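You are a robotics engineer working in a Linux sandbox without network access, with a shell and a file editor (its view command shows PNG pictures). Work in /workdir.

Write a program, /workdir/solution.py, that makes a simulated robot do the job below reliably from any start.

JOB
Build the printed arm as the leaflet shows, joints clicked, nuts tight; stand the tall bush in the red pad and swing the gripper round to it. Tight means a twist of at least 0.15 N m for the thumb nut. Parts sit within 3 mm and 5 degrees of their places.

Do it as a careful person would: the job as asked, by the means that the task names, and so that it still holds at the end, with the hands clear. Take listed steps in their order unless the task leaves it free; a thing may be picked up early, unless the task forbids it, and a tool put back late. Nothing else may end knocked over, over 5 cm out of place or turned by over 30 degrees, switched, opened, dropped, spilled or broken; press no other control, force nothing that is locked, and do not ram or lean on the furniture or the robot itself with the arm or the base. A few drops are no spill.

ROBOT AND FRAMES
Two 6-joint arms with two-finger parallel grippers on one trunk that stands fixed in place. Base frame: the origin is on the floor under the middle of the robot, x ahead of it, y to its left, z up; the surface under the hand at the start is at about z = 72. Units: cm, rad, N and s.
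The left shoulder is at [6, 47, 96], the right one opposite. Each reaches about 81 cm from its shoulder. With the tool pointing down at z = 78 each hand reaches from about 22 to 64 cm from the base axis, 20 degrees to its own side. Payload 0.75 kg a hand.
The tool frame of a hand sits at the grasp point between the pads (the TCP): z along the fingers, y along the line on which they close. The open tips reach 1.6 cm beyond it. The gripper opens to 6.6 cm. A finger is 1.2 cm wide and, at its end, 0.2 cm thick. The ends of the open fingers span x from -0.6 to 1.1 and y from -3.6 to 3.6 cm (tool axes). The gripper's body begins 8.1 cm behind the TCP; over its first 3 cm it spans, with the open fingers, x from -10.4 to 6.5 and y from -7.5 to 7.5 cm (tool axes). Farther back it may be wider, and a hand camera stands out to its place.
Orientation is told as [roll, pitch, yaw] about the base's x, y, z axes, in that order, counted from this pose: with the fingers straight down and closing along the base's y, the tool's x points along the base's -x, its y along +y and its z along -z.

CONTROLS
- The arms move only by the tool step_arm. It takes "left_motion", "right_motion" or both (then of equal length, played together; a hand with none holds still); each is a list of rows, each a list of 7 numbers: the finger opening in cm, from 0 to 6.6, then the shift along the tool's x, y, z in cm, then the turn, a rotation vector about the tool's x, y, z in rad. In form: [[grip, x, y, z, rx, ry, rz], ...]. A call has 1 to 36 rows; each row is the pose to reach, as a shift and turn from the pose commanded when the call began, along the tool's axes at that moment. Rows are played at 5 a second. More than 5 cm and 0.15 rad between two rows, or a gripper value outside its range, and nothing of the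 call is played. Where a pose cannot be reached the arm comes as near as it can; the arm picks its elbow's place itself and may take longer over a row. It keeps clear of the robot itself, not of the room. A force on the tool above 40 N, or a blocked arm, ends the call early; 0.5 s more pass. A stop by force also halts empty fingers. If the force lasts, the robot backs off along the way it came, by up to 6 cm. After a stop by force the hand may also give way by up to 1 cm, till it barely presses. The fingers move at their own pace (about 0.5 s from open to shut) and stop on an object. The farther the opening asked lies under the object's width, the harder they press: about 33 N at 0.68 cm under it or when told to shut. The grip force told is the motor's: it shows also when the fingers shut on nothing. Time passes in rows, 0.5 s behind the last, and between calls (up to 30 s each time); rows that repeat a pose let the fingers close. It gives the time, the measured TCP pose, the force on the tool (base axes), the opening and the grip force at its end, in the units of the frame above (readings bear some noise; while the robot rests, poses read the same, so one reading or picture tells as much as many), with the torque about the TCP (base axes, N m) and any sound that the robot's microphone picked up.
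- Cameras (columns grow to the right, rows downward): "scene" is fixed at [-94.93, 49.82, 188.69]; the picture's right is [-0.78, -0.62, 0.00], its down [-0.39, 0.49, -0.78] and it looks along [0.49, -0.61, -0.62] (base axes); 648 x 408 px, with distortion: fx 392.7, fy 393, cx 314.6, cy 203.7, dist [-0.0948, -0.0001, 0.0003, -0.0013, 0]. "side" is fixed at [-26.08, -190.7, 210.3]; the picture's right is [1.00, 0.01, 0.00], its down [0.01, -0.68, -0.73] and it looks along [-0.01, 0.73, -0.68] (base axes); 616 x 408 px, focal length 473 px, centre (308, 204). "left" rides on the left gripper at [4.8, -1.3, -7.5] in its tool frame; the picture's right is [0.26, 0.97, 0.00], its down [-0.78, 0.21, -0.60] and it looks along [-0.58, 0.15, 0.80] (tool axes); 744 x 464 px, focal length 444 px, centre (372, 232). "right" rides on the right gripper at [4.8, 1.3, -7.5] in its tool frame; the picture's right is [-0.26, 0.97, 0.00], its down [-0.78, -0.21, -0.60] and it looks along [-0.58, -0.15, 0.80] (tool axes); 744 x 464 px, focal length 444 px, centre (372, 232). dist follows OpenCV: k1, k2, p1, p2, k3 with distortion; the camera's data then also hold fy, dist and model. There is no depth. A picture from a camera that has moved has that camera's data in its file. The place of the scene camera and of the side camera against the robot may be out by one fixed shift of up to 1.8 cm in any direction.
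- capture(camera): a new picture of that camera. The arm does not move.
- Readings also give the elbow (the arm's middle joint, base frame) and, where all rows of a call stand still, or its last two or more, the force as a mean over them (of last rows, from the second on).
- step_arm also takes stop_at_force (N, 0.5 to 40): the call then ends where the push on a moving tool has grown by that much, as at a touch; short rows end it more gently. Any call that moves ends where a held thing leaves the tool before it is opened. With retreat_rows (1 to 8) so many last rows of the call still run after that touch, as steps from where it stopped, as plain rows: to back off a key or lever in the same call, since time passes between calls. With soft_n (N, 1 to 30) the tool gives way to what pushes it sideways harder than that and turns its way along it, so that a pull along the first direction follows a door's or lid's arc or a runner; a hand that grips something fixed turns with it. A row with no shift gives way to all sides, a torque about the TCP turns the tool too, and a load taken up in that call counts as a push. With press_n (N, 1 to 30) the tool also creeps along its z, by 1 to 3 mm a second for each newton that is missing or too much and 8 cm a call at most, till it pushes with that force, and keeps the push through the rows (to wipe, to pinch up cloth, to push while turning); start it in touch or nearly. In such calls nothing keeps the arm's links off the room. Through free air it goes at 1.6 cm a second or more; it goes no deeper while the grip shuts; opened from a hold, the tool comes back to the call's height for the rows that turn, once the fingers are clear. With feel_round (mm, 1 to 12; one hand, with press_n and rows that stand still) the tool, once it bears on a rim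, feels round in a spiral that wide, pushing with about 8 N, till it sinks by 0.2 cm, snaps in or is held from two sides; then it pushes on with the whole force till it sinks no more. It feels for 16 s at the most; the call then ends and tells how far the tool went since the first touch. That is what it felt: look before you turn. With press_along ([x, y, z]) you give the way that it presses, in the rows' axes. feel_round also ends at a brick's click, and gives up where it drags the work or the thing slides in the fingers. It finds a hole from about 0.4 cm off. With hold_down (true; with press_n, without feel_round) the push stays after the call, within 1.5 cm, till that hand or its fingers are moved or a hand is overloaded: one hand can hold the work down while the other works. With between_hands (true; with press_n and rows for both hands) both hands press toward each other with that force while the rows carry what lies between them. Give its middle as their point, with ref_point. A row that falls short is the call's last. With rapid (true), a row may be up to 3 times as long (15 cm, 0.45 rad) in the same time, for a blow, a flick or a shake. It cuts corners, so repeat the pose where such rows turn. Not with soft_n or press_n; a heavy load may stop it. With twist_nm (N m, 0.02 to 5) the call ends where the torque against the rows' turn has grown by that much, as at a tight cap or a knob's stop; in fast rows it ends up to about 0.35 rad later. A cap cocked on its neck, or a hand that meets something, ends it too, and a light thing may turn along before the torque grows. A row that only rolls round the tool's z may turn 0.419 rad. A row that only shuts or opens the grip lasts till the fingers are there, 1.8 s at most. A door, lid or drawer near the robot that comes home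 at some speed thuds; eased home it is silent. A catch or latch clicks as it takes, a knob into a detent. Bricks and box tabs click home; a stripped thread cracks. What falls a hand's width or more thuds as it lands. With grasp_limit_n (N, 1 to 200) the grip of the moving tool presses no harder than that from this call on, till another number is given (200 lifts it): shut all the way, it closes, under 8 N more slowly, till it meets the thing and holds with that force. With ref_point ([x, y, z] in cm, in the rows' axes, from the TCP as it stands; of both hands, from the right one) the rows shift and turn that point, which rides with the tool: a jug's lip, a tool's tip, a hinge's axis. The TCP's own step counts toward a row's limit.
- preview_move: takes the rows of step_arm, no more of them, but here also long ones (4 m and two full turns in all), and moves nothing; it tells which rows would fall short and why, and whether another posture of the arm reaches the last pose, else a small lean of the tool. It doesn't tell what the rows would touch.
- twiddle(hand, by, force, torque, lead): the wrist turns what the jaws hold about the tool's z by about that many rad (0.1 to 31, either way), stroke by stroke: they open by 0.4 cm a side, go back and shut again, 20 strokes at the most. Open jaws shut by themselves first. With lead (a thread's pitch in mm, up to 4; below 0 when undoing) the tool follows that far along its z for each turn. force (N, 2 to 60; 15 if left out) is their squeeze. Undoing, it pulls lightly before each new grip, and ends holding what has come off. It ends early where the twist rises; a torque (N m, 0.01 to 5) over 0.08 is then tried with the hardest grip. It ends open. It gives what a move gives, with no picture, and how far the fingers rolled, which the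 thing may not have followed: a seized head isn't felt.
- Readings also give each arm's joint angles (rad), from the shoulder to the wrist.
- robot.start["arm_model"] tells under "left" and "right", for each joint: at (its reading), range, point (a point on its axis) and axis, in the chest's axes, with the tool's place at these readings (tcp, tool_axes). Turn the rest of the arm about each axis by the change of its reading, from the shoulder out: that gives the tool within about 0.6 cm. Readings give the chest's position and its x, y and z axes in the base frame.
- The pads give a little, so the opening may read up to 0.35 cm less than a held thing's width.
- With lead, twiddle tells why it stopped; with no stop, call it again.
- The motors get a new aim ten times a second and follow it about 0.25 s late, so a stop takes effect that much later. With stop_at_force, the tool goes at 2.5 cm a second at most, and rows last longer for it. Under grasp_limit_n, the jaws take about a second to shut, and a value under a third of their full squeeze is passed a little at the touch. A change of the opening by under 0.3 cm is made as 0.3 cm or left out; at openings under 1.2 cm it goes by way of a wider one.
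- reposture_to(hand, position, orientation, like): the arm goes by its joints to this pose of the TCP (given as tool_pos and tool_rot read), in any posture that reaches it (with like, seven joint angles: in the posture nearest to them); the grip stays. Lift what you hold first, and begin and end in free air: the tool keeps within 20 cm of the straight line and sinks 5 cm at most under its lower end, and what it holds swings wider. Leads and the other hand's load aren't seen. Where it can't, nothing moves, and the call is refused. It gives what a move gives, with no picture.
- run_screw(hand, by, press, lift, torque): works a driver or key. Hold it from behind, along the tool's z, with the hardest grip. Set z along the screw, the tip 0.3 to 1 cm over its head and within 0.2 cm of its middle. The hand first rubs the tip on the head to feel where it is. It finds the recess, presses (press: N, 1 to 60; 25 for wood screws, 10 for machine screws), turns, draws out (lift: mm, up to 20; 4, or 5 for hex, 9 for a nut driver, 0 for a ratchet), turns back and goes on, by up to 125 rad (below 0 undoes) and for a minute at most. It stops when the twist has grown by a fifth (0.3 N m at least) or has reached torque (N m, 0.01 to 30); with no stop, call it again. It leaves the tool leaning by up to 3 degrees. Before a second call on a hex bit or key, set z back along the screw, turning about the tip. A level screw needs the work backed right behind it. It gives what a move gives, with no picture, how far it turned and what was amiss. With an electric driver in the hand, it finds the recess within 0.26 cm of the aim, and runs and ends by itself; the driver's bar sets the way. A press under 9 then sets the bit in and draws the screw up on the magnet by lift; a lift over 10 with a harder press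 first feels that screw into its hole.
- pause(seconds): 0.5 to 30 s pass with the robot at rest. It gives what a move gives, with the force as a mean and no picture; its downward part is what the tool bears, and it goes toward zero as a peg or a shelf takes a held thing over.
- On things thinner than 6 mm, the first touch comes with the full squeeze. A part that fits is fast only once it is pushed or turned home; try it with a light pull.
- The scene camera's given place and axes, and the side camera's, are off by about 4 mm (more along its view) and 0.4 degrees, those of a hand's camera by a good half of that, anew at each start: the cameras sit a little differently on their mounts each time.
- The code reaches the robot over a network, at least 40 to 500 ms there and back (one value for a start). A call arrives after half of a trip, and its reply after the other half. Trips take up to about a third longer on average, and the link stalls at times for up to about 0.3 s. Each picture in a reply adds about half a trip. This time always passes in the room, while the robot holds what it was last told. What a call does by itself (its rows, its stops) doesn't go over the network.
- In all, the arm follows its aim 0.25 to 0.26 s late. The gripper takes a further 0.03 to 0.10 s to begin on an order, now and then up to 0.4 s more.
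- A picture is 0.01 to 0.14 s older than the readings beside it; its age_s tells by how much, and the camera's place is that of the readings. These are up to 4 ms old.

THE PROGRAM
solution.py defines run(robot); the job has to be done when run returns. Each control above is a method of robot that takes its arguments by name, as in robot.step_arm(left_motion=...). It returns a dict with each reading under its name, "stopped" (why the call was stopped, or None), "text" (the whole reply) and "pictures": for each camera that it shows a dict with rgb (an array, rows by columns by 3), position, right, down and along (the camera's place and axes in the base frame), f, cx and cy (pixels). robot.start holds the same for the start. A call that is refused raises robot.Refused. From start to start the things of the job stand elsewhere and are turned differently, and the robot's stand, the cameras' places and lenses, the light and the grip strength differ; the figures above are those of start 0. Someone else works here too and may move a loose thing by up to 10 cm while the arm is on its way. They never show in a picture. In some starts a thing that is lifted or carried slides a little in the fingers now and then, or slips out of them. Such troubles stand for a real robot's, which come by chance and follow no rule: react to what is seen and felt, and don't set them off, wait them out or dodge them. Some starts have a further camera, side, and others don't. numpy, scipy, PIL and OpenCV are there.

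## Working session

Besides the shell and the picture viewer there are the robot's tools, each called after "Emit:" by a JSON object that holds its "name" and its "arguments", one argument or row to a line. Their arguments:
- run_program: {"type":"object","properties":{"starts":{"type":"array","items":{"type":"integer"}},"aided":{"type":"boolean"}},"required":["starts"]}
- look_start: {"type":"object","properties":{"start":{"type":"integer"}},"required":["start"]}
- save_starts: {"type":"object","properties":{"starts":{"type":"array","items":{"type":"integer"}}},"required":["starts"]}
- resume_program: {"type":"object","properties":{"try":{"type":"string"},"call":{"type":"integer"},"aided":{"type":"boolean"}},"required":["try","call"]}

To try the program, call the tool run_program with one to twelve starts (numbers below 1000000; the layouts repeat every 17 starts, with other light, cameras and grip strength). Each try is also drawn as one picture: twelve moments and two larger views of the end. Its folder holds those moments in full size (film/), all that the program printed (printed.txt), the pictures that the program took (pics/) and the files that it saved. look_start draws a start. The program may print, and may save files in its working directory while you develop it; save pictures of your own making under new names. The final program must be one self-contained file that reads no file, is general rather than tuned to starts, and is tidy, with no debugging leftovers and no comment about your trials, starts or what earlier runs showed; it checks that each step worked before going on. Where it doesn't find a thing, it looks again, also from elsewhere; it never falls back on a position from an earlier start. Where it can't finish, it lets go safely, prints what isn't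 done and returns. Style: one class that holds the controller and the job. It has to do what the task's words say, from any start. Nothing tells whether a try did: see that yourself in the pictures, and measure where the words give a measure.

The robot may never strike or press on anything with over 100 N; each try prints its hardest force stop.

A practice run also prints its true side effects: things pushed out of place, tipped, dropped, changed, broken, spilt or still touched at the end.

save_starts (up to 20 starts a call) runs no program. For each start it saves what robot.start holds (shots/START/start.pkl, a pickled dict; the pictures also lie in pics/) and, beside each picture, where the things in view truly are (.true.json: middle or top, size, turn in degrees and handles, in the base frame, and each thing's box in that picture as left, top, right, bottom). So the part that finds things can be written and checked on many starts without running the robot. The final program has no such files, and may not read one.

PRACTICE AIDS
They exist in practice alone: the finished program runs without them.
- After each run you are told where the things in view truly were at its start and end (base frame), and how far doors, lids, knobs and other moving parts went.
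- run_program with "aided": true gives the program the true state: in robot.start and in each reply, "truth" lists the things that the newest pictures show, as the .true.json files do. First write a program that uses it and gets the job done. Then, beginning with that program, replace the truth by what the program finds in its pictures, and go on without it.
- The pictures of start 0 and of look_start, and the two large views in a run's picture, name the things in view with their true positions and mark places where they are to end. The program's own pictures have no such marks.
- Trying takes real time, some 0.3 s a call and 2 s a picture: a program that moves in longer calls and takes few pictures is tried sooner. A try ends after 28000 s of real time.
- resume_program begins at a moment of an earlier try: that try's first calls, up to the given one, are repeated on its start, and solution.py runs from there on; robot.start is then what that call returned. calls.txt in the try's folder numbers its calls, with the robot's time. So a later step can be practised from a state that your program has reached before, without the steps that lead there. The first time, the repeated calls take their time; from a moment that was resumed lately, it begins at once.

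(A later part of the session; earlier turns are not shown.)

```bash
cd /workdir && wc -l src/* && cat dev/cfg.txt dev/resume.txt && cat src/p6*
```

```text
   477 src/p1.py
   351 src/p2.py
   322 src/p3.py
   227 src/p4.py
   298 src/p5.py
   619 src/p6.py
  2294 total
till=5
044_start106 581

    # -------------------------------------------------------------- putting things in place

    def miss(self, task):
        """The twist from a seat to its thing."""
        return twist_of(inverse(task.seat) @ self.between(task.parent, task.name))

    def tool_for(self, task, height):
        """The tool's pose that brings a held thing to a height above its seat."""
        return self.pose(task.parent) @ task.seat @ shift(z=height) @ self.between(task.name, task.hand)

    def watch(self, task, hands=None):
        """Looks with the cameras that attend a task; gives the best score of its thing."""
        best = 0
        for hand in hands or task.eyes:
            view = self.snap(hand)
            if self.borne(task.parent):
                self.find_hub(view)
            best = max(best, self.study(view, [task.parent, task.name]).get(task.name, 0))
        return best

    def post(self, task, name, *others):
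        """Brings the other hand's camera to where it best sees how a thing stands to others."""
        pose = self.outlook(OTHER[task.hand], name, others)
        task.eyes = [task.hand]
        if pose is not None:
            with suppress(Setback):
                self.travel(OTHER[task.hand], pose, OPEN, insist=False)
                task.eyes.append(OTHER[task.hand])
                self.watch(task, task.eyes[1:])
        if self.nodes[task.name].lost:
            raise Setback(f"the {kind_of(task.name)} has fallen")

    def lower(self, task, height, patience=4, aside=(0, 0, 0), wary=False):
        axis = -(self.pose(task.parent) @ task.seat)[:3, 2]
        goal = shift(*aside) @ self.tool_for(task, 0)
        return self.advance(task.hand, goal, self.between(task.hand, task.name)[:3, 3], axis, height, patience, wary)

    def upstream(self, task):
        """A small shift against the way in which the soft waist lets a blocked thing slide aside."""
        seat = self.pose(task.parent) @ task.seat
        soft = unit(np.cross(Z, seat[:3, 3] - self.arms[task.hand].shoulder))
        share = -soft @ seat[:3, 2]
        return 0.2 * share * (soft + share * seat[:3, 2])

    def meet(self, task, height):
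        """Lowers a held thing into the mouth of its seat; False where it lands beside a level one, which gives way to a push."""
        level = abs((self.pose(task.parent) @ task.seat)[2, 2]) < 0.5
        entered = self.lower(task, height, 2 if level else 3, self.upstream(task), level)
        self.trace2(task, "lowered")
        return entered or not level or norm(self.miss(task)[:2]) < 0.15

    def jostle(self, task, amount=1.0):
        """Takes in that a touch may have turned the hub and shifted a thing in the jaws."""
        self.swivel(0, 0.02 * amount)
        if self.nodes[task.name].parent == task.hand:
            pinch = self.between(task.name, task.hand) @ shift(*PINCH)
            self.loosen(task.name, amount * np.array([0.05, 0.02, 0.05, 0.01, 0.03, 0.01]), pinch)

    def thrust(self, task, force):
        """A push toward a seat; a level one leans the hub on its stop and spares the arm's soft waist."""
        way, point = -(self.pose(task.parent) @ task.seat)[:3, 2], self.pose(task.name)[:3, 3]
        if abs(way[2]) > 0.5:
            return force * way
        lever, soft = (np.cross(Z, point - axis) for axis in (self.pose("hub")[:3, 3], self.arms[task.hand].shoulder))
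        push, across = force * (way + 0.5 * lever / (lever @ lever)), soft - (soft @ way) * way
        return push - (push @ soft - np.clip(push @ soft, -WAIST_TORQUE, WAIST_TORQUE)) * across / (across @ across)

    def rock(self, task, force):
        """Keeps pushing a held thing while it is tipped round in a shrinking spiral, so that it doesn't bind."""
        pose, tool = self.pose(task.name), self.tool_for(task, self.miss(task)[2] - 0.3)
        tips = [turn(size * np.array([np.cos(n), np.sin(n), 0])) for n, size in enumerate(np.linspace(0.045, 0, 14))]
        return self.sweep(task.hand, [pose @ tip @ inverse(pose) @ tool for tip in tips], self.arms[task.hand].rest, self.thrust(task, force), 0.2)

    def press(self, task, least, most):
        """Pushes a held thing toward its seat, harder each time that it stalls."""
        forces = [force for force in (2, 5, *range(FIRM, 30, 3)) if least <= force <= most]
        for _ in range(30):
            height = self.miss(task)[2]
            reply = self.bear(task.hand, self.tool_for(task, height - 0.3), self.thrust(task, forces[0]), self.pose(task.name)[:3, 3])
            self.trace2(task, "bear %d" % forces[0], reply)
            if height - self.miss(task)[2] < 0.06:
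                if most > FIRM and forces[0] >= most - 12 and not self.sounds and not reply["stopped"]:
                    reply = self.rock(task, forces[0])
                    self.trace2(task, "rock %d" % forces[0], reply)
                forces.pop(0)
            miss = self.miss(task)
            if not forces or self.sounds or reply["stopped"] or norm(miss[:2]) > 0.45 or miss[2] < -0.6:
                break
        self.bear(task.hand, self.pose(task.hand), 0 * Z, self.pose(task.name)[:3, 3], 0.3)
        if "pop" in self.sounds:
            raise RuntimeError(f"a joint came apart when the {task.kind} was pressed")
        self.jostle(task)
        self.loosen(task.name, [0, 0, min(0, self.miss(task)[2] + 0.15), 0, 0, 0])
        self.watch(task)
        self.trace2(task, "looked")

    def slide_in(self, task, height, way):
        """Gets a held thing into a gap with sharp edges: sets it down short of the gap, leaning
        forward, and slides it along its line till its leading edge is caught and the rest follows."""
        seat = self.pose(task.parent) @ task.seat
        leaning, across = amended(task), np.cross(Z, way)
        if self.miss(task)[2] < height + 0.3:
            self.glide(task.hand, self.tool_for(task, height + 0.6))
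        leaning.seat = shift(*task.seat[:3, 3] + height * Z - 0.17 * way) @ turn(0.08 * across) @ shift(z=-height)
        self.lower(leaning, height + 0.45)
        self.watch(task)
        self.trace2(task, "leaning")
        self.lower(leaning, height - 0.2, patience=2)
        leaning.seat = shift(*0.25 * way) @ leaning.seat
        for force in np.arange(0, 6, 0.6):
            miss = self.miss(task)
            self.trace2(task, "slide %.1f" % force)
            if miss[2] < height - 0.35 or miss[:3] @ way > 0.3:
                break
            leaning.seat = shift(*-0.6 * np.clip(miss[:3] @ across, -0.15, 0.15) * across) @ leaning.seat
            self.bear(task.hand, self.tool_for(leaning, miss[2] - 0.3), seat[:3, :3] @ (force * way - 3 * Z), self.pose(task.name)[:3, 3])
        self.jostle(task)
        self.watch(task)
        self.trace2(task, "looked")
        self.bear(task.hand, self.pose(task.hand), 0 * Z, self.pose(task.name)[:3, 3], 0.3)
        return self.miss(task)[2] < height - 0.25

    def trace2(self, *values):
        pass

    def trace3(self, *values):
        pass

    def bring(self, task):
        """Carries a held thing to just above its seat."""
        self.park(OTHER[task.hand])
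        self.travel(task.hand, self.tool_for(task, task.free + HOVER))
        self.check_hold(task.hand, task.name)

    def fits(self, task):
        """Whether a thing, as it now sits in the jaws, can still be brought to its seat."""
        joints = along(self.arms[task.hand].shoulder, [self.tool_for(task, height) for height in (0, task.free + 1.3)], self.joints(task.hand))
        return (min(slack(self.reading_for(task.hand, angles)) for angles in joints) > -0.05
                and self.room(task.hand, joints, self.obstacles()).min() > -0.03)

    def insert(self, task):
        """Carries a held thing to its seat, pushes it home and lets go."""
        self.bring(task)
        home, clicks = THREAD * ("nut" in task.kind), task.push > FIRM
        for attempt in range(6):
            if self.borne(self.nodes[task.parent].parent):
                self.loosen(task.parent, [0.04, 0.04, 0.04, 0.006, 0.006, 0.006], shift(*task.seat[:3, 3]))
            if not attempt:
                self.post(task, task.name, task.parent)
            self.lower(task, task.free + 0.7)
            if self.watch(task) < GOOD / 2 and attempt:
                break
            if attempt or np.diag(self.doubt_between(task.parent, task.name))[:2].max() > 0.07 ** 2:
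                self.post(task, task.name, task.parent)
            self.trace2(task, "above")
            self.sounds.clear()
            caught = all(any(self.slide_in(task, *ledge) for _ in range(4)) for ledge in task.ledges)
            if caught and self.meet(task, 0.3 if task.ledges else max(home + 0.1, task.free - 0.5)):
                self.press(task, 0, min(FIRM, task.push))
                if clicks and not self.sounds and self.miss(task)[2] < task.free - 0.35:
                    self.press(task, FIRM, task.push)
            miss = self.miss(task)
            if "snap" in self.sounds if clicks else miss[2] < home + (0.12 if home else 0.3) and norm(miss[:2]) < 0.3:
                return self.release(task)
            self.glide(task.hand, self.tool_for(task, task.free + 1.3))
            self.jostle(task, 2)
            if not self.fits(task):
                break
        raise Setback(f"the {task.kind} doesn't go on")

    def lay(self, task):
        """Carries a held thing to a spot on the table and leaves it there."""
        task.eyes = [task.hand]
        self.sounds.clear()
        self.bring(task)
        self.lower(task, 0.1, patience=2)
        self.press(task, 0, task.push)
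        self.release(task)

    def release(self, task):
        """Lets go of a thing at its seat, draws the hand back and looks whether the thing stays."""
        hand, name, node = task.hand, task.name, self.nodes[task.name]
        self.attach(name, task.parent)
        node.seat, self.rests[name] = task.seat, [node.kind.rest]
        self.grip(hand, min(OPEN, self.arms[hand].opening + 0.6))
        self.loosen(name, [0.05, 0.05, 0.1, 0.02, 0.02, 0.02])
        if task.parent == "table":
            pose = self.between("table", name)
            self.loosen(name, [0.1, 0.1, 0.2, 0.1, 0.1, 0.03])
            self.learn("table", name, shift(*pose[:2, 3]) @ turn(bearing(pose[:3, 0]) * Z) @ node.kind.rest,
                       np.diag([0, 0, 1, 1, 1, 0] / ON_TABLE ** 2))
        self.glide(hand, self.pose(hand) @ shift(z=-4))
        score = self.watch(task)
        self.trace2(task, "released")
        self.trace2(task, "score %.2f" % score)
        if node.lost or score < GOOD and task.push <= FIRM:
            self.seek(task)

    def seek(self, task):
        """Looks over the table for a thing that doesn't show well at its seat."""
        pose = self.between(task.parent, task.name)
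        self.lose(task.name)
        self.survey([task.name])
        if task.name in self.things():
            raise Setback(f"the {task.kind} has fallen")
        self.put(task.name, task.parent, pose, [0.1, 0.1, 0.1, 0.02, 0.02, 0.02])

    # -------------------------------------------------------------- nuts

    def strokes_for(self, name, point):
        """The hand, its tilt and the azimuths with which a nut at a point gets the longest stroke."""
        obstacles = self.obstacles([name])
        for spare, fewest in ((0.12, 7), (0.09, 7), (0.06, 5)):
            ways = []
            for hand, tilt in product(self.arms, np.radians([22, 30, 38, 46, 54, 60])):
                azimuths = bearing(point - self.arms[hand].shoulder) + np.radians(np.arange(72, -73, -6))
                tools = np.array([pinching(point, azimuth, tilt) for azimuth in azimuths])
                costs = sum(self.ease(hand, shift(z=rise) @ tools, NUT_OPENING, obstacles, 0.27, spare) for rise in (0, 1.2))
                for span in np.split(np.arange(len(costs)), np.flatnonzero(costs == np.inf)):
                    span = span[costs[span] < np.inf]
                    if len(span) >= fewest:
                        ways.append((len(span) - 6 * tilt, hand, tilt, azimuths[span]))
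            if ways:
                return max(ways, key=lambda way: way[0])[1:]
        raise RuntimeError(f"no room to turn the {kind_of(name)}")

    def sweep(self, hand, poses, rest, force=None, pace=1.0, grip=None):
        """Turns the tool through poses, with the joints' friction allowed for."""
        joints, point = self.joints(hand), carry(poses[0], PINCH)
        path = list(along(self.arms[hand].shoulder, poses, joints))
        corners = [self.reading_for(hand, angles) + rest + FRICTION * np.clip((angles - before) / 0.01, -1, 1)
                   + (0 if force is None else self.strain(hand, angles, force, point)) for before, angles in zip([joints] + path, path)]
        return self.follow(hand, corners, pace, grip, touching=force is not None, rapid=pace > 1)

    def stroke(self, task, path, rest, stage, lean):
        """Turns a gripped nut along a path, stage by stage, while the hand leans the hub on its stop.

        Gives the twist after each stage, the poses that were gone through, and the angle about the
        hub's axis by which the hand was carried off, if that ended the stroke.
        """
        hand, twists = task.hand, []
        lever = np.cross(Z, (self.pose(task.name) - self.pose("hub"))[:3, 3])
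        down = 3 if self.miss(task)[2] > THREAD - 0.1 else 1
        lean, start = lean * lever / (lever @ lever) - down * Z, carry(self.pose(hand), PINCH)
        for end in range(stage, len(path), stage):
            reply = self.sweep(hand, path[end - stage:end + 1], rest, lean, 1.8)
            twists.append(np.dot(reply[hand + "_moment"], path[end][:3, 2]) / path[end][2, 2])
            slid = carry(self.pose(hand), PINCH) - start
            if norm(slid[:2]) > DRAG:
                break
        self.arms[hand].rest = rest
        self.bear(hand, self.pose(hand), 0 * Z, self.pose(task.name)[:3, 3], 1.0)
        self.trace2(task, "end %s slid %s" % (np.round(twists, 2), (10 * slid).round(1)))
        return twists, end, slid @ lever / (lever @ lever) * (norm(slid[:2]) > DRAG)

    def steady(self, hand, poses):
        """Has a hand hold the column, clear of the poses that the other will go through; gives its grip."""
        others = [body for pose in thin(np.array(poses), 6) for body in self.arm_bodies(OTHER[hand], pose)]
        grips = self.column_grips(hand)
        for grip in grips:
            grip.cost += 6 / max(0.01, self.room(hand, backward(self.arms[hand].shoulder, grip.tool)[None], others, 4.0, enough=4)[0])
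        grip = min(grips, key=lambda grip: grip.cost, default=None)
        if grip and grip.cost < 10:
            self.take_column(grip)
            return grip

    def tighten(self, task):
        """Turns a nut down till two strokes running meet the twist of a tight nut, or well past its seat."""
< truncated lines 280-372 >
....pose(grip.hand) @ shift(z=-APPROACH))
        self.swivel(0, 0.02)

    def turning_grip(self, angle):
        """The grip on the column that turns it farthest toward an angle; its span tells how far."""
        fixed = self.obstacles([name for name in self.things() if self.borne(name)])
        grips, angles = self.column_grips("left") + self.column_grips("right"), np.sign(angle) * np.arange(0, abs(angle) + 0.15, 0.07)
        for grip in grips:
            costs = self.ease(grip.hand, [self.swung(share, grip.tool) for share in angles], 5.0, fixed, 0.5, 0.11)
            grip.span = abs(angles[np.argmax(np.r_[costs[1:], np.inf] == np.inf)])
        if not grips:
            raise RuntimeError("no way to turn the hub")
        return min(grips, key=lambda grip: grip.cost - 20 * grip.span)

    def swing(self, to_go, tolerance, sight=()):
        """Turns the hub by the column till no angle is left to go; sight is what the other camera watches."""
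        for _ in range(6):
            grip = self.turning_grip(to_go())
            hand, left = grip.hand, grip.span
            task = Record(hand=hand, name="column", parent="foot", seat=self.between("foot", "column"), eyes=[hand])
            self.trace2(task, "swing %s %.1f w%.1f t%.0f r%.0f span %.0f go %.1f" % (hand, grip.cost, grip.grasp.width, np.degrees(grip.grasp.tilt), grip.grasp.roll, np.degrees(left), np.degrees(to_go())))
            self.take_column(grip)
            for _ in range(12):
                if sight and abs(to_go()) < 0.15 and len(task.eyes) == 1:
                    self.post(task, *sight)
                self.watch(task)
                if abs(to_go()) < tolerance / 2 or left < 0.02:
                    break
                angle, before = np.sign(to_go()) * min(abs(to_go()) - 0.1 * (abs(to_go()) > 0.2), left, 0.25), self.pose(hand)
                self.glide(hand, self.swung(angle, before), push=(0 * Z, 0 * Z))
                turned = twist_of(self.pose(hand) @ inverse(before))[5]
                left -= turned * np.sign(angle)
                self.swivel(turned, 0.015 + 0.05 * abs(turned))
                self.trace2(task, "swung %.1f %.1f go %.1f" % tuple(np.degrees([angle, turned, to_go()])))
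            self.leave_column(grip)
            self.watch(task)
            self.trace2(task, "swing left %.1f" % np.degrees(to_go()))
            if abs(to_go()) < tolerance:
                return task
        raise Setback("the hub doesn't get to its angle")

    def bush_angle(self):
        """How far the hub has to turn to bring the middle of the gripper to the bush."""
        middle = np.mean([carry(self.between("hub", name), [0, -5.5, 0.6]) for name in ("finger 1", "finger 2")], 0)
        return wrap(bearing(self.between("hub", "bush")[:3, 3]) - bearing(middle))

    # -------------------------------------------------------------- ways from the table to a seat

    def spare(self, kind_):
        return [name for name in self.things() if kind_of(name) == kind_ and self.loose(name)]

    def pickings(self, name):
        """The cost of picking a thing up, for each hand and number of a grasp with which that can be done."""
        pose, grasps, obstacles, found = self.pose(name), grasps_of(kind_of(name)), self.obstacles([name]), {}
        for hand in self.arms:
            costs = self.pick_costs(hand, name, [pose])[0]
            for n in np.flatnonzero(costs < np.inf):
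                shut = [shift(z=0.4) @ pose @ grasps[n].entry @ shift(z=-back) for back in (0, 3)]
                found[hand, n] = costs[n] + 0.1 * self.ease(hand, shut, grasps[n].width, obstacles, 0.2).sum() + self.failures[kind_of(name), hand, n]
        return {key: cost for key, cost in found.items() if cost < np.inf}

    def seatings(self, name, step):
        """The ways straight to a step's seat, for each hand and number of a grasp that has one."""
        seat, ways = self.pose(step.parent) @ step.seat, {}
        for hand, arm in self.arms.items():
            costs, turns = self.seat_costs(hand, name, seat, step.free)
            costs += 12 * max(0, step.push * abs(np.cross(seat[:3, 3] - arm.shoulder, seat[:3, 2])[2]) / WAIST_TORQUE - 1)
            for n in np.flatnonzero(costs < np.inf):
                ways[hand, n] = amended(step, seat=step.seat @ turns[n], cost=costs[n] + self.failures[step.kind, hand, n], passes=[])
        return ways

    def meeting(self, name, grasps):
        """The cost and the best pose of a thing for both hands to hold it at once."""
        left, right = grasps["left"].pose, grasps["right"].pose
        across = unit(right[:3, 2] - left[:3, 2])
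        ahead = unit(np.cross(across, np.cross(left[:3, 2] + 0.01 * left[:3, 0], across)))
        inward = inverse(frame(ahead, across, np.cross(ahead, across), (left[:3, 3] + right[:3, 3]) / 2))
        poses = np.array([shift(x, 0, z) @ turn(yaw * Z) @ turn(pitch * Y) @ inward
                          for (x, z), yaw, pitch in product(((33, 84), (36, 92), (40, 100)), (-0.5, 0, 0.5), np.arange(-3, 3.2, 0.45))])
        body, obstacles = self.nodes[name].kind.body, self.obstacles([name])
        costs = sum(self.ease(hand, poses @ grasp.pose @ shift(z=-back), OPEN, obstacles, spare=0.15) / 2
                    for hand, grasp in grasps.items() for back in (0, APPROACH)) + 0.05 * (poses[:, 2, 3] - 84)
        for grasp in grasps.values():
            lever = np.cross(body.centre - carry(grasp.pose, PINCH), grasp.pose[:3, 1])
            costs += np.abs(poses[:, 2, :3] @ lever)
        costs[np.min([gaps(body, inverse(place) @ poses, other, 3) for other, place in obstacles], 0) < 2.5] = np.inf
        return costs.min(), poses[np.argmin(costs)]

    def passings(self, name, costs, ways):
        """New ways that begin with passing a thing on from one of some grasps, each with its cost, to the other hand."""
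        grasps, onward, found = grasps_of(kind_of(name)), costs_of(ways), {}
        for giver, taker in OTHER.items():
            firsts, seconds = thin(ranked(costs, giver), 24), thin(ranked(onward, taker), 24)
            if len(firsts) and len(seconds):
                pair = [[grasps[n] for n in which] for which in (firsts, seconds)]
                room = apart(*pair) if giver == "left" else apart(*pair[::-1]).T
                later = np.where(room > 0, 0.3 / (np.abs(room) + 0.2), np.inf) + [onward[taker, m] for m in seconds]
                total = later + [[costs[giver, n]] for n in firsts]
                for flat in thin(np.argsort(total, None)[:min(200, np.sum(total < np.inf))], 24):
                    n, m = firsts[flat // len(seconds)], seconds[flat % len(seconds)]
                    cost, pose = self.meeting(name, {giver: grasps[n], taker: grasps[m]})
                    way = amended(ways[taker, m], cost=cost + REGRASP + later.flat[flat], passes=[(taker, m, pose)] + ways[taker, m].passes)
                    found = merged(found, {(giver, n): way})
        return found

    def free_spots(self, name, rest):
        """Poses on the table at which a thing rests well clear of all others."""
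        sort, obstacles = self.nodes[name].kind, self.obstacles([name])
        middle = shift(*-carry(rest, sort.body.centre) * [1, 1, 0]) @ rest
        yaws = np.arange(12) * PI / 6
        poses = np.array([shift(x, y, TABLE) @ turn(yaw * Z) @ middle for x, y, yaw in product(range(30, 51, 5), range(-28, 22, 6), yaws)])
        room = np.min([gaps(sort.body, inverse(place) @ poses, body, 3) for body, place in obstacles], 0)
        return poses[room > 2.5]

    def layings(self, name, costs, ways):
        """New ways that begin with laying a thing, held in one of some grasps, on a spot from which a way leads on."""
        grasps, spots = grasps_of(kind_of(name)), self.free_spots(name, self.nodes[name].kind.rest)
        costs, later = ({key: cost for key, cost in some.items() if grasps[key[1]].from_table} for some in (costs, costs_of(ways)))
        onward, found = np.full(len(spots), np.inf), {}
        for hand in self.arms:
            which = ranked(later, hand)[:12:2]
            totals = self.pick_costs(hand, name, spots, [grasps[n] for n in which]) + [later[hand, n] for n in which]
            onward = np.minimum(onward, np.min(totals, 1, initial=np.inf))
        good = np.argsort(onward)[:np.sum(onward < np.inf)]
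        good = np.r_[good[:30], thin(good[30:], 50)]
        for hand in self.arms if len(good) else ():
            which = ranked(costs, hand)
            which = np.r_[which[:8], thin(which[8:], 12)]
            for n, totals in zip(which, self.pick_costs(hand, name, spots[good], [grasps[n] for n in which]).T + onward[good]):
                found[hand, n] = Record(cost=totals.min(), parent="table", seat=shift(z=-TABLE) @ spots[good[np.argmin(totals)]],
                                        free=0.3, push=2, passes=[])
        return merged(found)

    def plan(self, step):
        """The best way toward a step: straight to the seat, else by a spot on the table or through the other hand.

        Where the part can't be gripped at all, the plan has no holds.
        """
        names, grasps = self.spare(step.kind), grasps_of(step.kind)
        ways, picks = self.seatings(names[0], step), {name: self.pickings(name) for name in names}
        if not ways:
            raise Setback(f"no way to the seat of the {step.kind}")
        name = min(names, key=lambda name: (cheapest(picks[name], ways)[0], -len(picks[name])))
        picks = picks[name]
        usual = {(hand, n): 0.5 * (grasp.cost + grasp.tilt) for hand in self.arms for n, grasp in enumerate(grasps) if grasp.from_table}
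        for widen in (None, self.passings, self.layings) if picks else ():
            ways = merged(ways, widen(name, usual, ways)) if widen else ways
            if cheapest(picks, ways)[0] > min(picks.values()) + min(costs_of(ways).values()) + REGRASP:
                ways = merged(ways, self.layings(name, picks, ways))
            if cheapest(picks, ways)[0] == np.inf:
                ways = merged(ways, self.passings(name, picks, ways))
            cost, key = cheapest(picks, ways)
            if key:
                holds = [(*key, None), *ways[key].passes]
                return amended(ways[key], kind=step.kind, name=name, cost=cost, holds=holds, hand=holds[-1][0])
        return Record(name=name, holds=[])

    # -------------------------------------------------------------- the job

    def gather(self):
        """Moves those parts to free spots that could hardly be gripped when their turn comes."""
        self.survey(NAMES)
        future = copy(self)
        future.nodes = {name: amended(node) for name, node in self.nodes.items()}
        future.state, future.doubt = self.state.copy(), self.doubt.copy()
        for step in takewhile(lambda step: future.spare(step.kind), STEPS):
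            name = future.spare(step.kind)[0]
            if name in self.things() and len(future.pickings(name)) < 2:
                self.relocate(name, future.obstacles([name]))
            future.put(name, step.parent, step.seat, np.zeros(6))

    def dislodge(self, name):
        """Gets a thing out of a place where no usual grip reaches it; if need be, the hub is swung aside for that."""
        later = self.obstacles([name])
        if self.relocate(name, later) or self.shove(name):
            return
        if self.borne("upper arm"):
            self.swing(lambda: -0.6 - self.hub_angle(), 0.2)
        if not (self.relocate(name, later) or self.shove(name)):
            raise RuntimeError(f"no way to hold the {kind_of(name)}")

    def fetch(self, step):
        """Finds a part for a step, and carries it on: to its seat, or to a better spot on the table."""
        if not self.spare(step.kind):
            self.survey([name for name in self.missing() if kind_of(name) == step.kind][:1])
        for name in self.spare(step.kind):
            if len(self.rests[name]) > 1:
                self.inspect(name)
        if not self.spare(step.kind):
            raise Setback(f"the {step.kind} isn't to be found")
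        task = self.task = self.plan(step)
        if not task.holds:
            return self.dislodge(task.name)
        self.trace2(task, "plan")
        for hand, n, pose in task.holds:
            self.failures[step.kind, hand, n] += 1
            grasp = grasps_of(step.kind)[n]
            self.pick(hand, task.name, grasp) if pose is None else self.take_over(hand, task.name, grasp, pose)
        self.trace2(task, "picked")
        self.lay(task) if task.parent == "table" else self.insert(task)

    def seated(self, step):
        """Whether the part that was last taken up is at a step's seat."""
        return self.task and self.nodes[self.task.name].parent == step.parent

    def mount(self, step):
        """Does a step of the leaflet, or what is left of it."""
        for _ in range(5):
            if not self.seated(step):
                if self.borne("column") and self.hub_angle() < (-0.2 if step.kind == "bush" else -0.09):
                    self.swing(lambda: -self.hub_angle(), 0.04)
                self.fetch(step)
        if not self.seated(step):
            raise Setback(f"the {step.kind} doesn't get to its seat")
        if "nut" in step.kind:
            self.tighten(self.task)

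    def serve(self):
        """Swings the gripper round to the bush, and looks whether that still stands."""
        self.mount(STEPS[-1])
        self.task.eyes = self.swing(self.bush_angle, 0.015, ("bush", "finger 1", "finger 2")).eyes
        if len(self.task.eyes) > 1 and self.watch(self.task) < GOOD:
            self.seek(self.task)

    def persist(self, action, *arguments):
        """Does something; after a setback, frees the hands and tries again."""
        for attempt in range(6):
            try:
                if attempt:
                    self.recover()
                return action(*arguments)
            except Setback as setback:
                print("Setback:", setback)
                self.trace3(setback)
        raise RuntimeError("too many setbacks")

    def work(self):
        done = 0
        try:
            self.survey(NAMES, thorough=True)
            if "stand" not in self.nodes:
                raise RuntimeError("the stand isn't to be found")
            self.persist(self.gather)
            for step in STEPS:
                self.task = None
                self.failures.clear()
                self.persist(self.mount, step)
                done += 1
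            self.persist(self.serve)
            print("The arm is built, and its gripper is at the bush.")
        except (RuntimeError, self.robot.Refused) as trouble:
            print(f"Stopped: {trouble}. Not done:", *(step.kind + "," for step in STEPS[done:]), "the swing to the bush.")
        with suppress(Setback, RuntimeError, self.robot.Refused):
            self.persist(self.recover)


def run(robot):
    ArmBuilder(robot).work()
```

```bash
cd /workdir && cat src/p5*
```

```text
    # -------------------------------------------------------------- finding things

    def missing(self):
        return [name for name in NAMES if name not in self.things()]

    def scan(self, view):
        """Tracks what a picture shows, and searches it for what is missing."""
        if not self.arms[view.hand].calibrated:
            self.calibrate(view)
        self.study(view, ["stand"])
        if "stand" not in self.nodes:
            self.search(view, ["stand"])
        if "stand" in self.nodes and self.missing():
            self.search(view, self.missing())

    def survey(self, wanted, thorough=False):
        """Looks over the table till the wanted things are found, each round from other sides."""
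        for lap, (swing, reach) in enumerate(((0, 36), (0.5, 40), (-0.4, 32))):
            for hand, side in (("right", -1), ("left", 1)):
                for x, y, azimuth, tilt in SURVEY:
                    if not set(wanted) & set(self.missing()) and (lap or not thorough):
                        return
                    pose = self.facing(hand, np.array([x, side * y, TABLE]), reach, pointing(-side * (azimuth + swing), tilt))
                    if self.ease(hand, [pose])[0] < np.inf:
                        with suppress(Setback):
                            self.park(OTHER[hand])
                            self.travel(hand, pose, OPEN)
                            self.scan(self.snap(hand))

    def inspect(self, name):
        """Tells from several near views on which side a fallen thing lies."""
        sort, rests = self.nodes[name].kind, self.rests[name]
        point, merits, views = carry(self.pose(name), sort.body.centre), np.zeros(len(rests)), 0
        for tilts, hand in product(((-0.2, 0.1), (0.3, 0.5)), sorted(self.arms, key=lambda hand: norm(point - self.arms[hand].shoulder))):
            radial = bearing(point - self.arms[hand].shoulder)
            tools = np.array([self.facing(hand, point, 15 + 2 * sort.body.radius, pointing(radial + swing, tilt), 130)
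                              for swing in np.linspace(-1.5, 1.5, 7) for tilt in tilts])
            for tool in thin(tools[self.ease(hand, tools) < np.inf], 4 - views) if views < 4 else ():
                self.park(OTHER[hand])
                self.travel(hand, tool, OPEN)
                self.nodes[name].lost, view, views = True, self.snap(hand), views + 1
                self.study(view)
                found = [result for result in self.sightings(view, sort, rests)
                         if norm(carry(self.pose(view.camera) @ result.pose, sort.body.centre) - point) < 2]
                merits += [max([0] + [(result.score - GOOD) * np.sqrt(len(result.edges)) for result in found if result.rest is rest])
                           for rest in rests]
                self.nodes[name].lost = False
        if merits.any():
            self.trace3("inspected %s %s" % (name, merits.round(1)))
            self.rests[name], self.nodes[name].lost = [rests[np.argmax(merits)]], True
            self.search(view, [name])
            self.survey([name])

    # -------------------------------------------------------------- planning

    def ease(self, hand, poses, opening=OPEN, obstacles=None, least=1.5, spare=0.0):
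        """A cost for each pose of the tool; infinite where it is out of reach, without the least room,
        or without so much bend to spare in elbow and wrist."""
        shoulder, obstacles = self.arms[hand].shoulder, self.obstacles() if obstacles is None else obstacles
        poses, bend = np.array(poses), self.bend(hand, STRETCHED)
        reached = norm(carry(poses, [-HAND * Z])[:, 0] - shoulder, axis=1) < UPPER_ARM + FOREARM
        joints, costs = np.zeros((len(poses), 6)), np.full(len(poses), np.inf)
        for n in np.flatnonzero(reached):
            joints[n] = backward(shoulder, poses[n])
            reading = joints[n] - bend
            if slack(reading) > 0.02 and slack(reading - spare * BENDS) > 0:
                costs[n] = 0.25 / (slack(reading) + 0.1) + 25 * max(0, 0.95 - reading[2]) ** 2
        good = np.flatnonzero(costs < np.inf)
        if len(good):
            room = self.room(hand, joints[good], obstacles, opening)
            costs[good] += np.where(room > least, 0.6 / np.maximum(room, 0.01), np.inf)
        return costs

    def ease_at_work(self, hand, tools, opening, obstacles, away):
        """Like ease, for a hand whose fingertips have to come very near things; away are the poses that it comes from."""
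        costs = np.zeros(len(tools))
        for weight, poses, least in ((0.2, tools, 0.05), (0.8, tools @ shift(z=-1.3), 0.3), (0.3, away, 0.3)):
            good = costs < np.inf
            if good.any():
                costs[good] += weight * self.ease(hand, poses[good], opening, obstacles, least)
        return costs

    def pick_costs(self, hand, name, poses, grasps=None):
        """The cost of gripping a thing that lies at each of some poses, in each of the usual ways or of others."""
        grasps, poses = grasps_of(kind_of(name)) if grasps is None else grasps, np.array(poses)
        obstacles, costs = self.obstacles([name]), np.zeros((len(poses), len(grasps)))
        for opening in {grasp.opening for grasp in grasps}:
            alike = [n for n, grasp in enumerate(grasps) if grasp.opening == opening]
            tools = (poses[:, None] @ np.array([grasps[n].entry for n in alike])).reshape(-1, 4, 4)
            costs[:, alike] = self.ease_at_work(hand, tools, opening, obstacles, tools @ shift(z=-APPROACH)).reshape(len(poses), -1)
        return costs + [0.5 * grasp.cost + 0.1 * grasp.roll for grasp in grasps]

    def seat_costs(self, hand, name, seat, free):
        """For each way to hold a thing, the least cost of seating it, and the seat's turn for that."""
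        grasps, turns = grasps_of(kind_of(name)), twins(kind_of(name))
        obstacles, up = self.obstacles([name]), seat[:3, 2]
        costs = np.full((len(grasps), len(turns)), np.inf)
        for width in {grasp.width for grasp in grasps if grasp.cost < 3}:
            which = [n for n, grasp in enumerate(grasps) if grasp.width == width and grasp.cost < 3]
            tools = np.array([seat @ twin @ grasps[n].pose for n in which for twin in turns])
            _, first, again = np.unique(tools.round(3) + 0.0, axis=0, return_index=True, return_inverse=True)
            cost = self.ease_at_work(hand, tools[first], width + 0.4, obstacles, shift(*(free + HOVER) * up) @ tools[first])
            costs[which] = cost[again.ravel()].reshape(len(which), -1)
        costs += np.array([grasp.cost + 0.3 * grasp.roll for grasp in grasps])[:, None]
        return costs.min(1), [turns[n] for n in costs.argmin(1)]

    def outlook(self, hand, name, others):
        """A pose from which a hand's camera best tells how a thing stands to others."""
        poses = {thing: self.pose(thing) for thing in (name, *others)}
        point = poses[name][:3, 3]
        radial = bearing(point - self.arms[hand].shoulder)
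        tools = np.array([self.facing(hand, point, reach, pointing(radial + swing, tilt, roll), 190)
                          for swing in np.linspace(-1.5, 1.5, 11) for reach in (16, 22)
                          for tilt, roll in ((0.15, 0), (0.5, 0), (0.85, 0), (1.0, PI), (1.45, PI))])
        costs = self.ease(hand, tools, least=2.2)
        good = np.flatnonzero(costs < np.inf)
        joints = np.array([backward(self.arms[hand].shoulder, tools[n]) for n in good]).reshape(-1, 6)
        good = good[self.room(hand, joints, self.other_arm(hand), OPEN, enough=4.5) > 4] if len(good) else good
        prior = inverse(self.doubt_between(others[0], name) + 1e-8 * np.eye(6))
        view, best = self.arms[hand].view, (np.inf, None)
        for n in good:
            camera, infos = tools[n] @ self.nodes[hand + " camera"].local, []
            for thing, pose in poses.items():
                seen = inverse(camera) @ pose
                edges = self.shown(view, self.nodes[thing].kind.body, seen, self.blockers(camera, hand, thing), 120)
                axes = adjoint(inverse(pose) @ poses[name])
                info = information(seen, edges, edge_terms(view, seen, edges)[2], 0.5)[0] if len(edges) > 12 else 0 * prior
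                infos.append(axes.T @ info @ axes + np.eye(6))
            doubt = inverse(0.3 * prior + inverse(inverse(infos[0]) + inverse(sum(infos[1:]))))
            cost = np.sqrt(np.diag(doubt) @ [1, 1, 0.3, 2, 2, 4]) + 0.004 * costs[n]
            best = min(best, (cost, n), key=lambda entry: entry[0])
        return None if best[1] is None else tools[best[1]]

    # -------------------------------------------------------------- taking things up

    def confirm(self, hand, name):
        """Whether a thing is seen where it was; a thing that looks much alike both ways round is tried both ways."""
        view, node = self.snap(hand), self.nodes[name]
        if kind_of(name) in ("foot", "column", "bracket"):
            results = [self.track(view, name, [0.1, 0.1, 0, 0, 0, 0.03], start) for start in (HERE, turn(PI * Z))]
            if all(results) and results[1].score > results[0].score + 0.01:
                self.put(name, "table", self.between("table", name) @ turn(PI * Z), np.zeros(6))
                self.skid(name, 0.2)
        score = self.study(view, [name]).get(name, 0)
        if score < 0.8 * node.kind.score:
            node.lost = True
            self.search(view, self.missing())
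            return False
        return True

    def close_on(self, hand, name, grasp):
        """From in front of a thing, moves in and shuts the jaws on it."""
        arm = self.arms[hand]
        self.glide(hand, self.pose(name) @ grasp.entry @ shift(z=-1.6), grip=grasp.opening)
        if self.look(hand, [name]).get(name, 1) < 0.2 and self.loose(name) or self.nodes[name].lost:
            self.nodes[name].lost = True
            raise Setback(f"the {kind_of(name)} is gone from its place")
        tool = self.pose(name) @ grasp.entry
        self.advance(hand, tool, PINCH, tool[:3, 2], patience=2)
        self.grip(hand, 0)
        if abs(arm.opening - grasp.width + 0.15) > 0.4:
            self.grip(hand, grasp.opening)
            self.glide(hand, self.pose(hand) @ shift(z=-APPROACH))
            if self.loose(name):
                self.skid(name, 0.3)
            raise Setback(f"the jaws missed the {kind_of(name)}")

    def hold(self, hand, name, grasp):
        """Takes in that a thing is now held in a grasp."""
        self.arms[hand].width, self.nodes[name].score = self.arms[hand].opening, 0.0
        self.attach(name, hand)
        pinch = grasp.pose @ shift(*PINCH)
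        self.loosen(name, [0.08, 0.3, 0.08, 0.05, 0.04, 0.05], pinch)
        rows = adjoint(inverse(pinch))[[1, 3, 5]] / [[0.04], [0.02], [0.02]]
        self.learn(hand, name, inverse(grasp.pose), rows.T @ rows)

    def lift(self, hand):
        """Takes a held thing off the table by the straight way that keeps farthest from all others."""
        pose, shares = self.pose(hand), np.linspace(0.25, 1, 4)

        def room(goal):
            joints = along(self.arms[hand].shoulder, [blend(pose, goal, share) for share in shares], self.joints(hand))
            return min(1.2, *self.room(hand, joints, self.obstacles(), load=self.load(hand)) / shares) - 5 * (slack(joints[-1]) < 0)

        self.glide(hand, max((shift(z=rise) @ pose @ shift(z=-back) for rise, back in ((3, 0), (2, 3), (1, 6), (0.4, 6))), key=room))

    def pick(self, hand, name, grasp):
        tool = self.pose(name) @ grasp.entry
        self.park(OTHER[hand])
        self.travel(hand, tool @ shift(z=-APPROACH), OPEN)
        if not self.confirm(hand, name) or norm(self.pose(name) @ grasp.entry - tool) > 1.5:
            raise Setback(f"the {kind_of(name)} has been moved")
        self.close_on(hand, name, grasp)
        self.hold(hand, name, grasp)
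        self.lift(hand)
        self.check_hold(hand, name)

    def take_over(self, hand, name, grasp, pose):
        """Has the other hand bring a thing to a pose in the air, and takes it from there."""
        giver = OTHER[hand]
        self.park(hand)
        self.travel(giver, pose @ self.between(name, giver))
        self.check_hold(giver, name)
        self.travel(hand, self.pose(name) @ grasp.pose @ shift(z=-APPROACH), OPEN, insist=False)
        self.look(hand, [name])
        self.close_on(hand, name, grasp)
        self.hold(hand, name, grasp)
        self.grip(giver, min(OPEN, self.arms[giver].opening + 1.4))
        self.glide(giver, self.pose(giver) @ shift(z=-APPROACH))
        self.check_hold(hand, name)
        self.look(giver, [name])

    def check_hold(self, hand, name):
        """Looks where a held thing sits in the jaws now."""
        view, node, pinch = self.snap(hand), self.nodes[name], self.between(name, hand) @ shift(*PINCH)
        self.loosen(name, [0.03, 0.01, 0.03, 0.004, 0.015, 0.004], pinch)
        result = self.track(view, name)
        if result and result.score < max(0.85 * node.score, 0.75 * node.kind.score):
            self.loosen(name, [0.25, 0.02, 0.25, 0.02, 0.12, 0.02], pinch)
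        node.score = self.study(view, [name]).get(name, 0)

    def shove(self, name):
        """Pushes a thing with the shut jaws toward a place where it can be gripped; False where there is no room to."""
        body, pose, obstacles = self.nodes[name].kind.body, self.pose(name), self.obstacles([name])
        middle, plans = np.r_[carry(pose, body.pieces[0]).mean(0)[:2], TABLE], []
        tools = np.array([pinching(middle, *way, low=0.35) for way in product(np.arange(12) * PI / 6, (0, 0.3, 0.6, 0.9), (0, PI))])
        for angle, length in product(bearing(self.pose("stand")[:3, 0]) + np.arange(12) * PI / 6, (3.5, 6)):
            way = np.array([np.cos(angle), np.sin(angle), 0])
            poses = np.array([shift(*share * length * way) @ pose for share in (0, 0.15, 0.5, 1)])
            room = np.min([gaps(body, inverse(place) @ poses, other, 3) for other, place in obstacles], 0)
            if room.min() > min(room[0] - 0.15, 0.5):
                behind = np.max((middle - carry(pose, body.corners)) @ way) + 1.0
                starts = shift(*-behind * way) @ tools
                later = min(20, *(self.pick_costs(hand, name, poses[-1:]).min() for hand in self.arms)) - room[-1]
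                for hand in self.arms:
                    costs = sum(self.ease(hand, shift(z=rise) @ starts, 0, None, 0.15) for rise in (0, 2))
                    costs += sum(self.ease(hand, shift(*share * (length + 0.7) * way) @ starts, 0, obstacles, 0.15) for share in (0.5, 1))
                    plans.append((later + 0.3 * (costs.min() + length) + self.failures[angle], hand, starts[np.argmin(costs)], angle, way, length))
        cost, hand, tool, angle, way, length = min(plans, key=lambda plan: plan[0], default=[np.inf] * 6)
        if cost == np.inf:
            return False
        self.trace3("shove %s %s %.1f %s %s %s" % (name, hand, cost, way, length, tool[:3, 2]))
        self.failures[angle] += 3
        self.park(OTHER[hand])
        self.travel(hand, shift(z=2) @ tool, 0)
        self.look(hand, [name])
        if norm(self.pose(name) - pose) < 1 and not self.nodes[name].lost:
            tool = self.pose(name) @ inverse(pose) @ tool
            self.advance(hand, tool, TIP, -Z, patience=2)
            self.advance(hand, shift(*(length + 0.7) * way) @ tool, TIP, way)
            self.glide(hand, shift(*-0.5 * way) @ self.pose(hand))
            self.glide(hand, shift(z=2) @ self.pose(hand))
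            self.nodes[name].lost = True
        return True

    def relocate(self, name, later):
        """Takes a thing to a spot where it can be gripped among later obstacles; False where no grip reaches it."""
        usual, far = grasps_of(kind_of(name)), far_grasps(kind_of(name))
        ways = [(cost, hand, usual[n]) for (hand, n), cost in self.pickings(name).items()] or [
            (cost, hand, grasp) for hand in self.arms for cost, grasp in zip(self.pick_costs(hand, name, [self.pose(name)], far)[0], far)]
        cost, hand, grasp = min(ways, key=lambda way: way[0], default=[np.inf] * 3)
        if cost < np.inf:
            self.trace3("relocate %s %s %.1f w%.1f t%.0f r%.0f" % (name, hand, cost, grasp.width, np.degrees(grasp.tilt), grasp.roll))
            self.pick(hand, name, grasp)
            self.put_down(hand, name, later)
            self.survey([name])
        return cost < np.inf

    def put_down(self, hand, name, later=()):
        """Leaves a held thing on a free spot of the table, on any side that the grip allows."""
        obstacles, opening = [*self.obstacles(), *later], min(OPEN, self.arms[hand].opening + 0.6)
        for rise, rest in product((0, 0.7, 2, 5), rests_of(kind_of(name))):
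            tools = shift(z=rise) @ self.free_spots(name, rest) @ self.between(name, hand)
            costs = self.ease_at_work(hand, tools, opening, obstacles, shift(z=3) @ tools)
            if np.any(costs < np.inf):
                self.travel(hand, shift(z=3) @ tools[np.argmin(costs)])
                self.advance(hand, shift(z=-0.1) @ tools[np.argmin(costs)], PINCH, -Z, patience=2)
                break
        self.lose(name)
        self.grip(hand, opening)
        self.glide(hand, self.pose(hand) @ shift(z=-4))

    def recover(self):
        """Frees both hands and parks them."""
        for hand, arm in self.arms.items():
            if arm.grip == 0 and not self.held(hand):
                self.grip(hand, min(OPEN, arm.opening + 1))
                self.glide(hand, self.pose(hand) @ shift(z=-4))
        for hand in self.arms:
            for name in self.held(hand):
                with suppress(Setback):
                    self.park(OTHER[hand])
                self.put_down(hand, name)
        with suppress(Setback):
            self.park("left")
        self.park("right")
        self.park("left")
```

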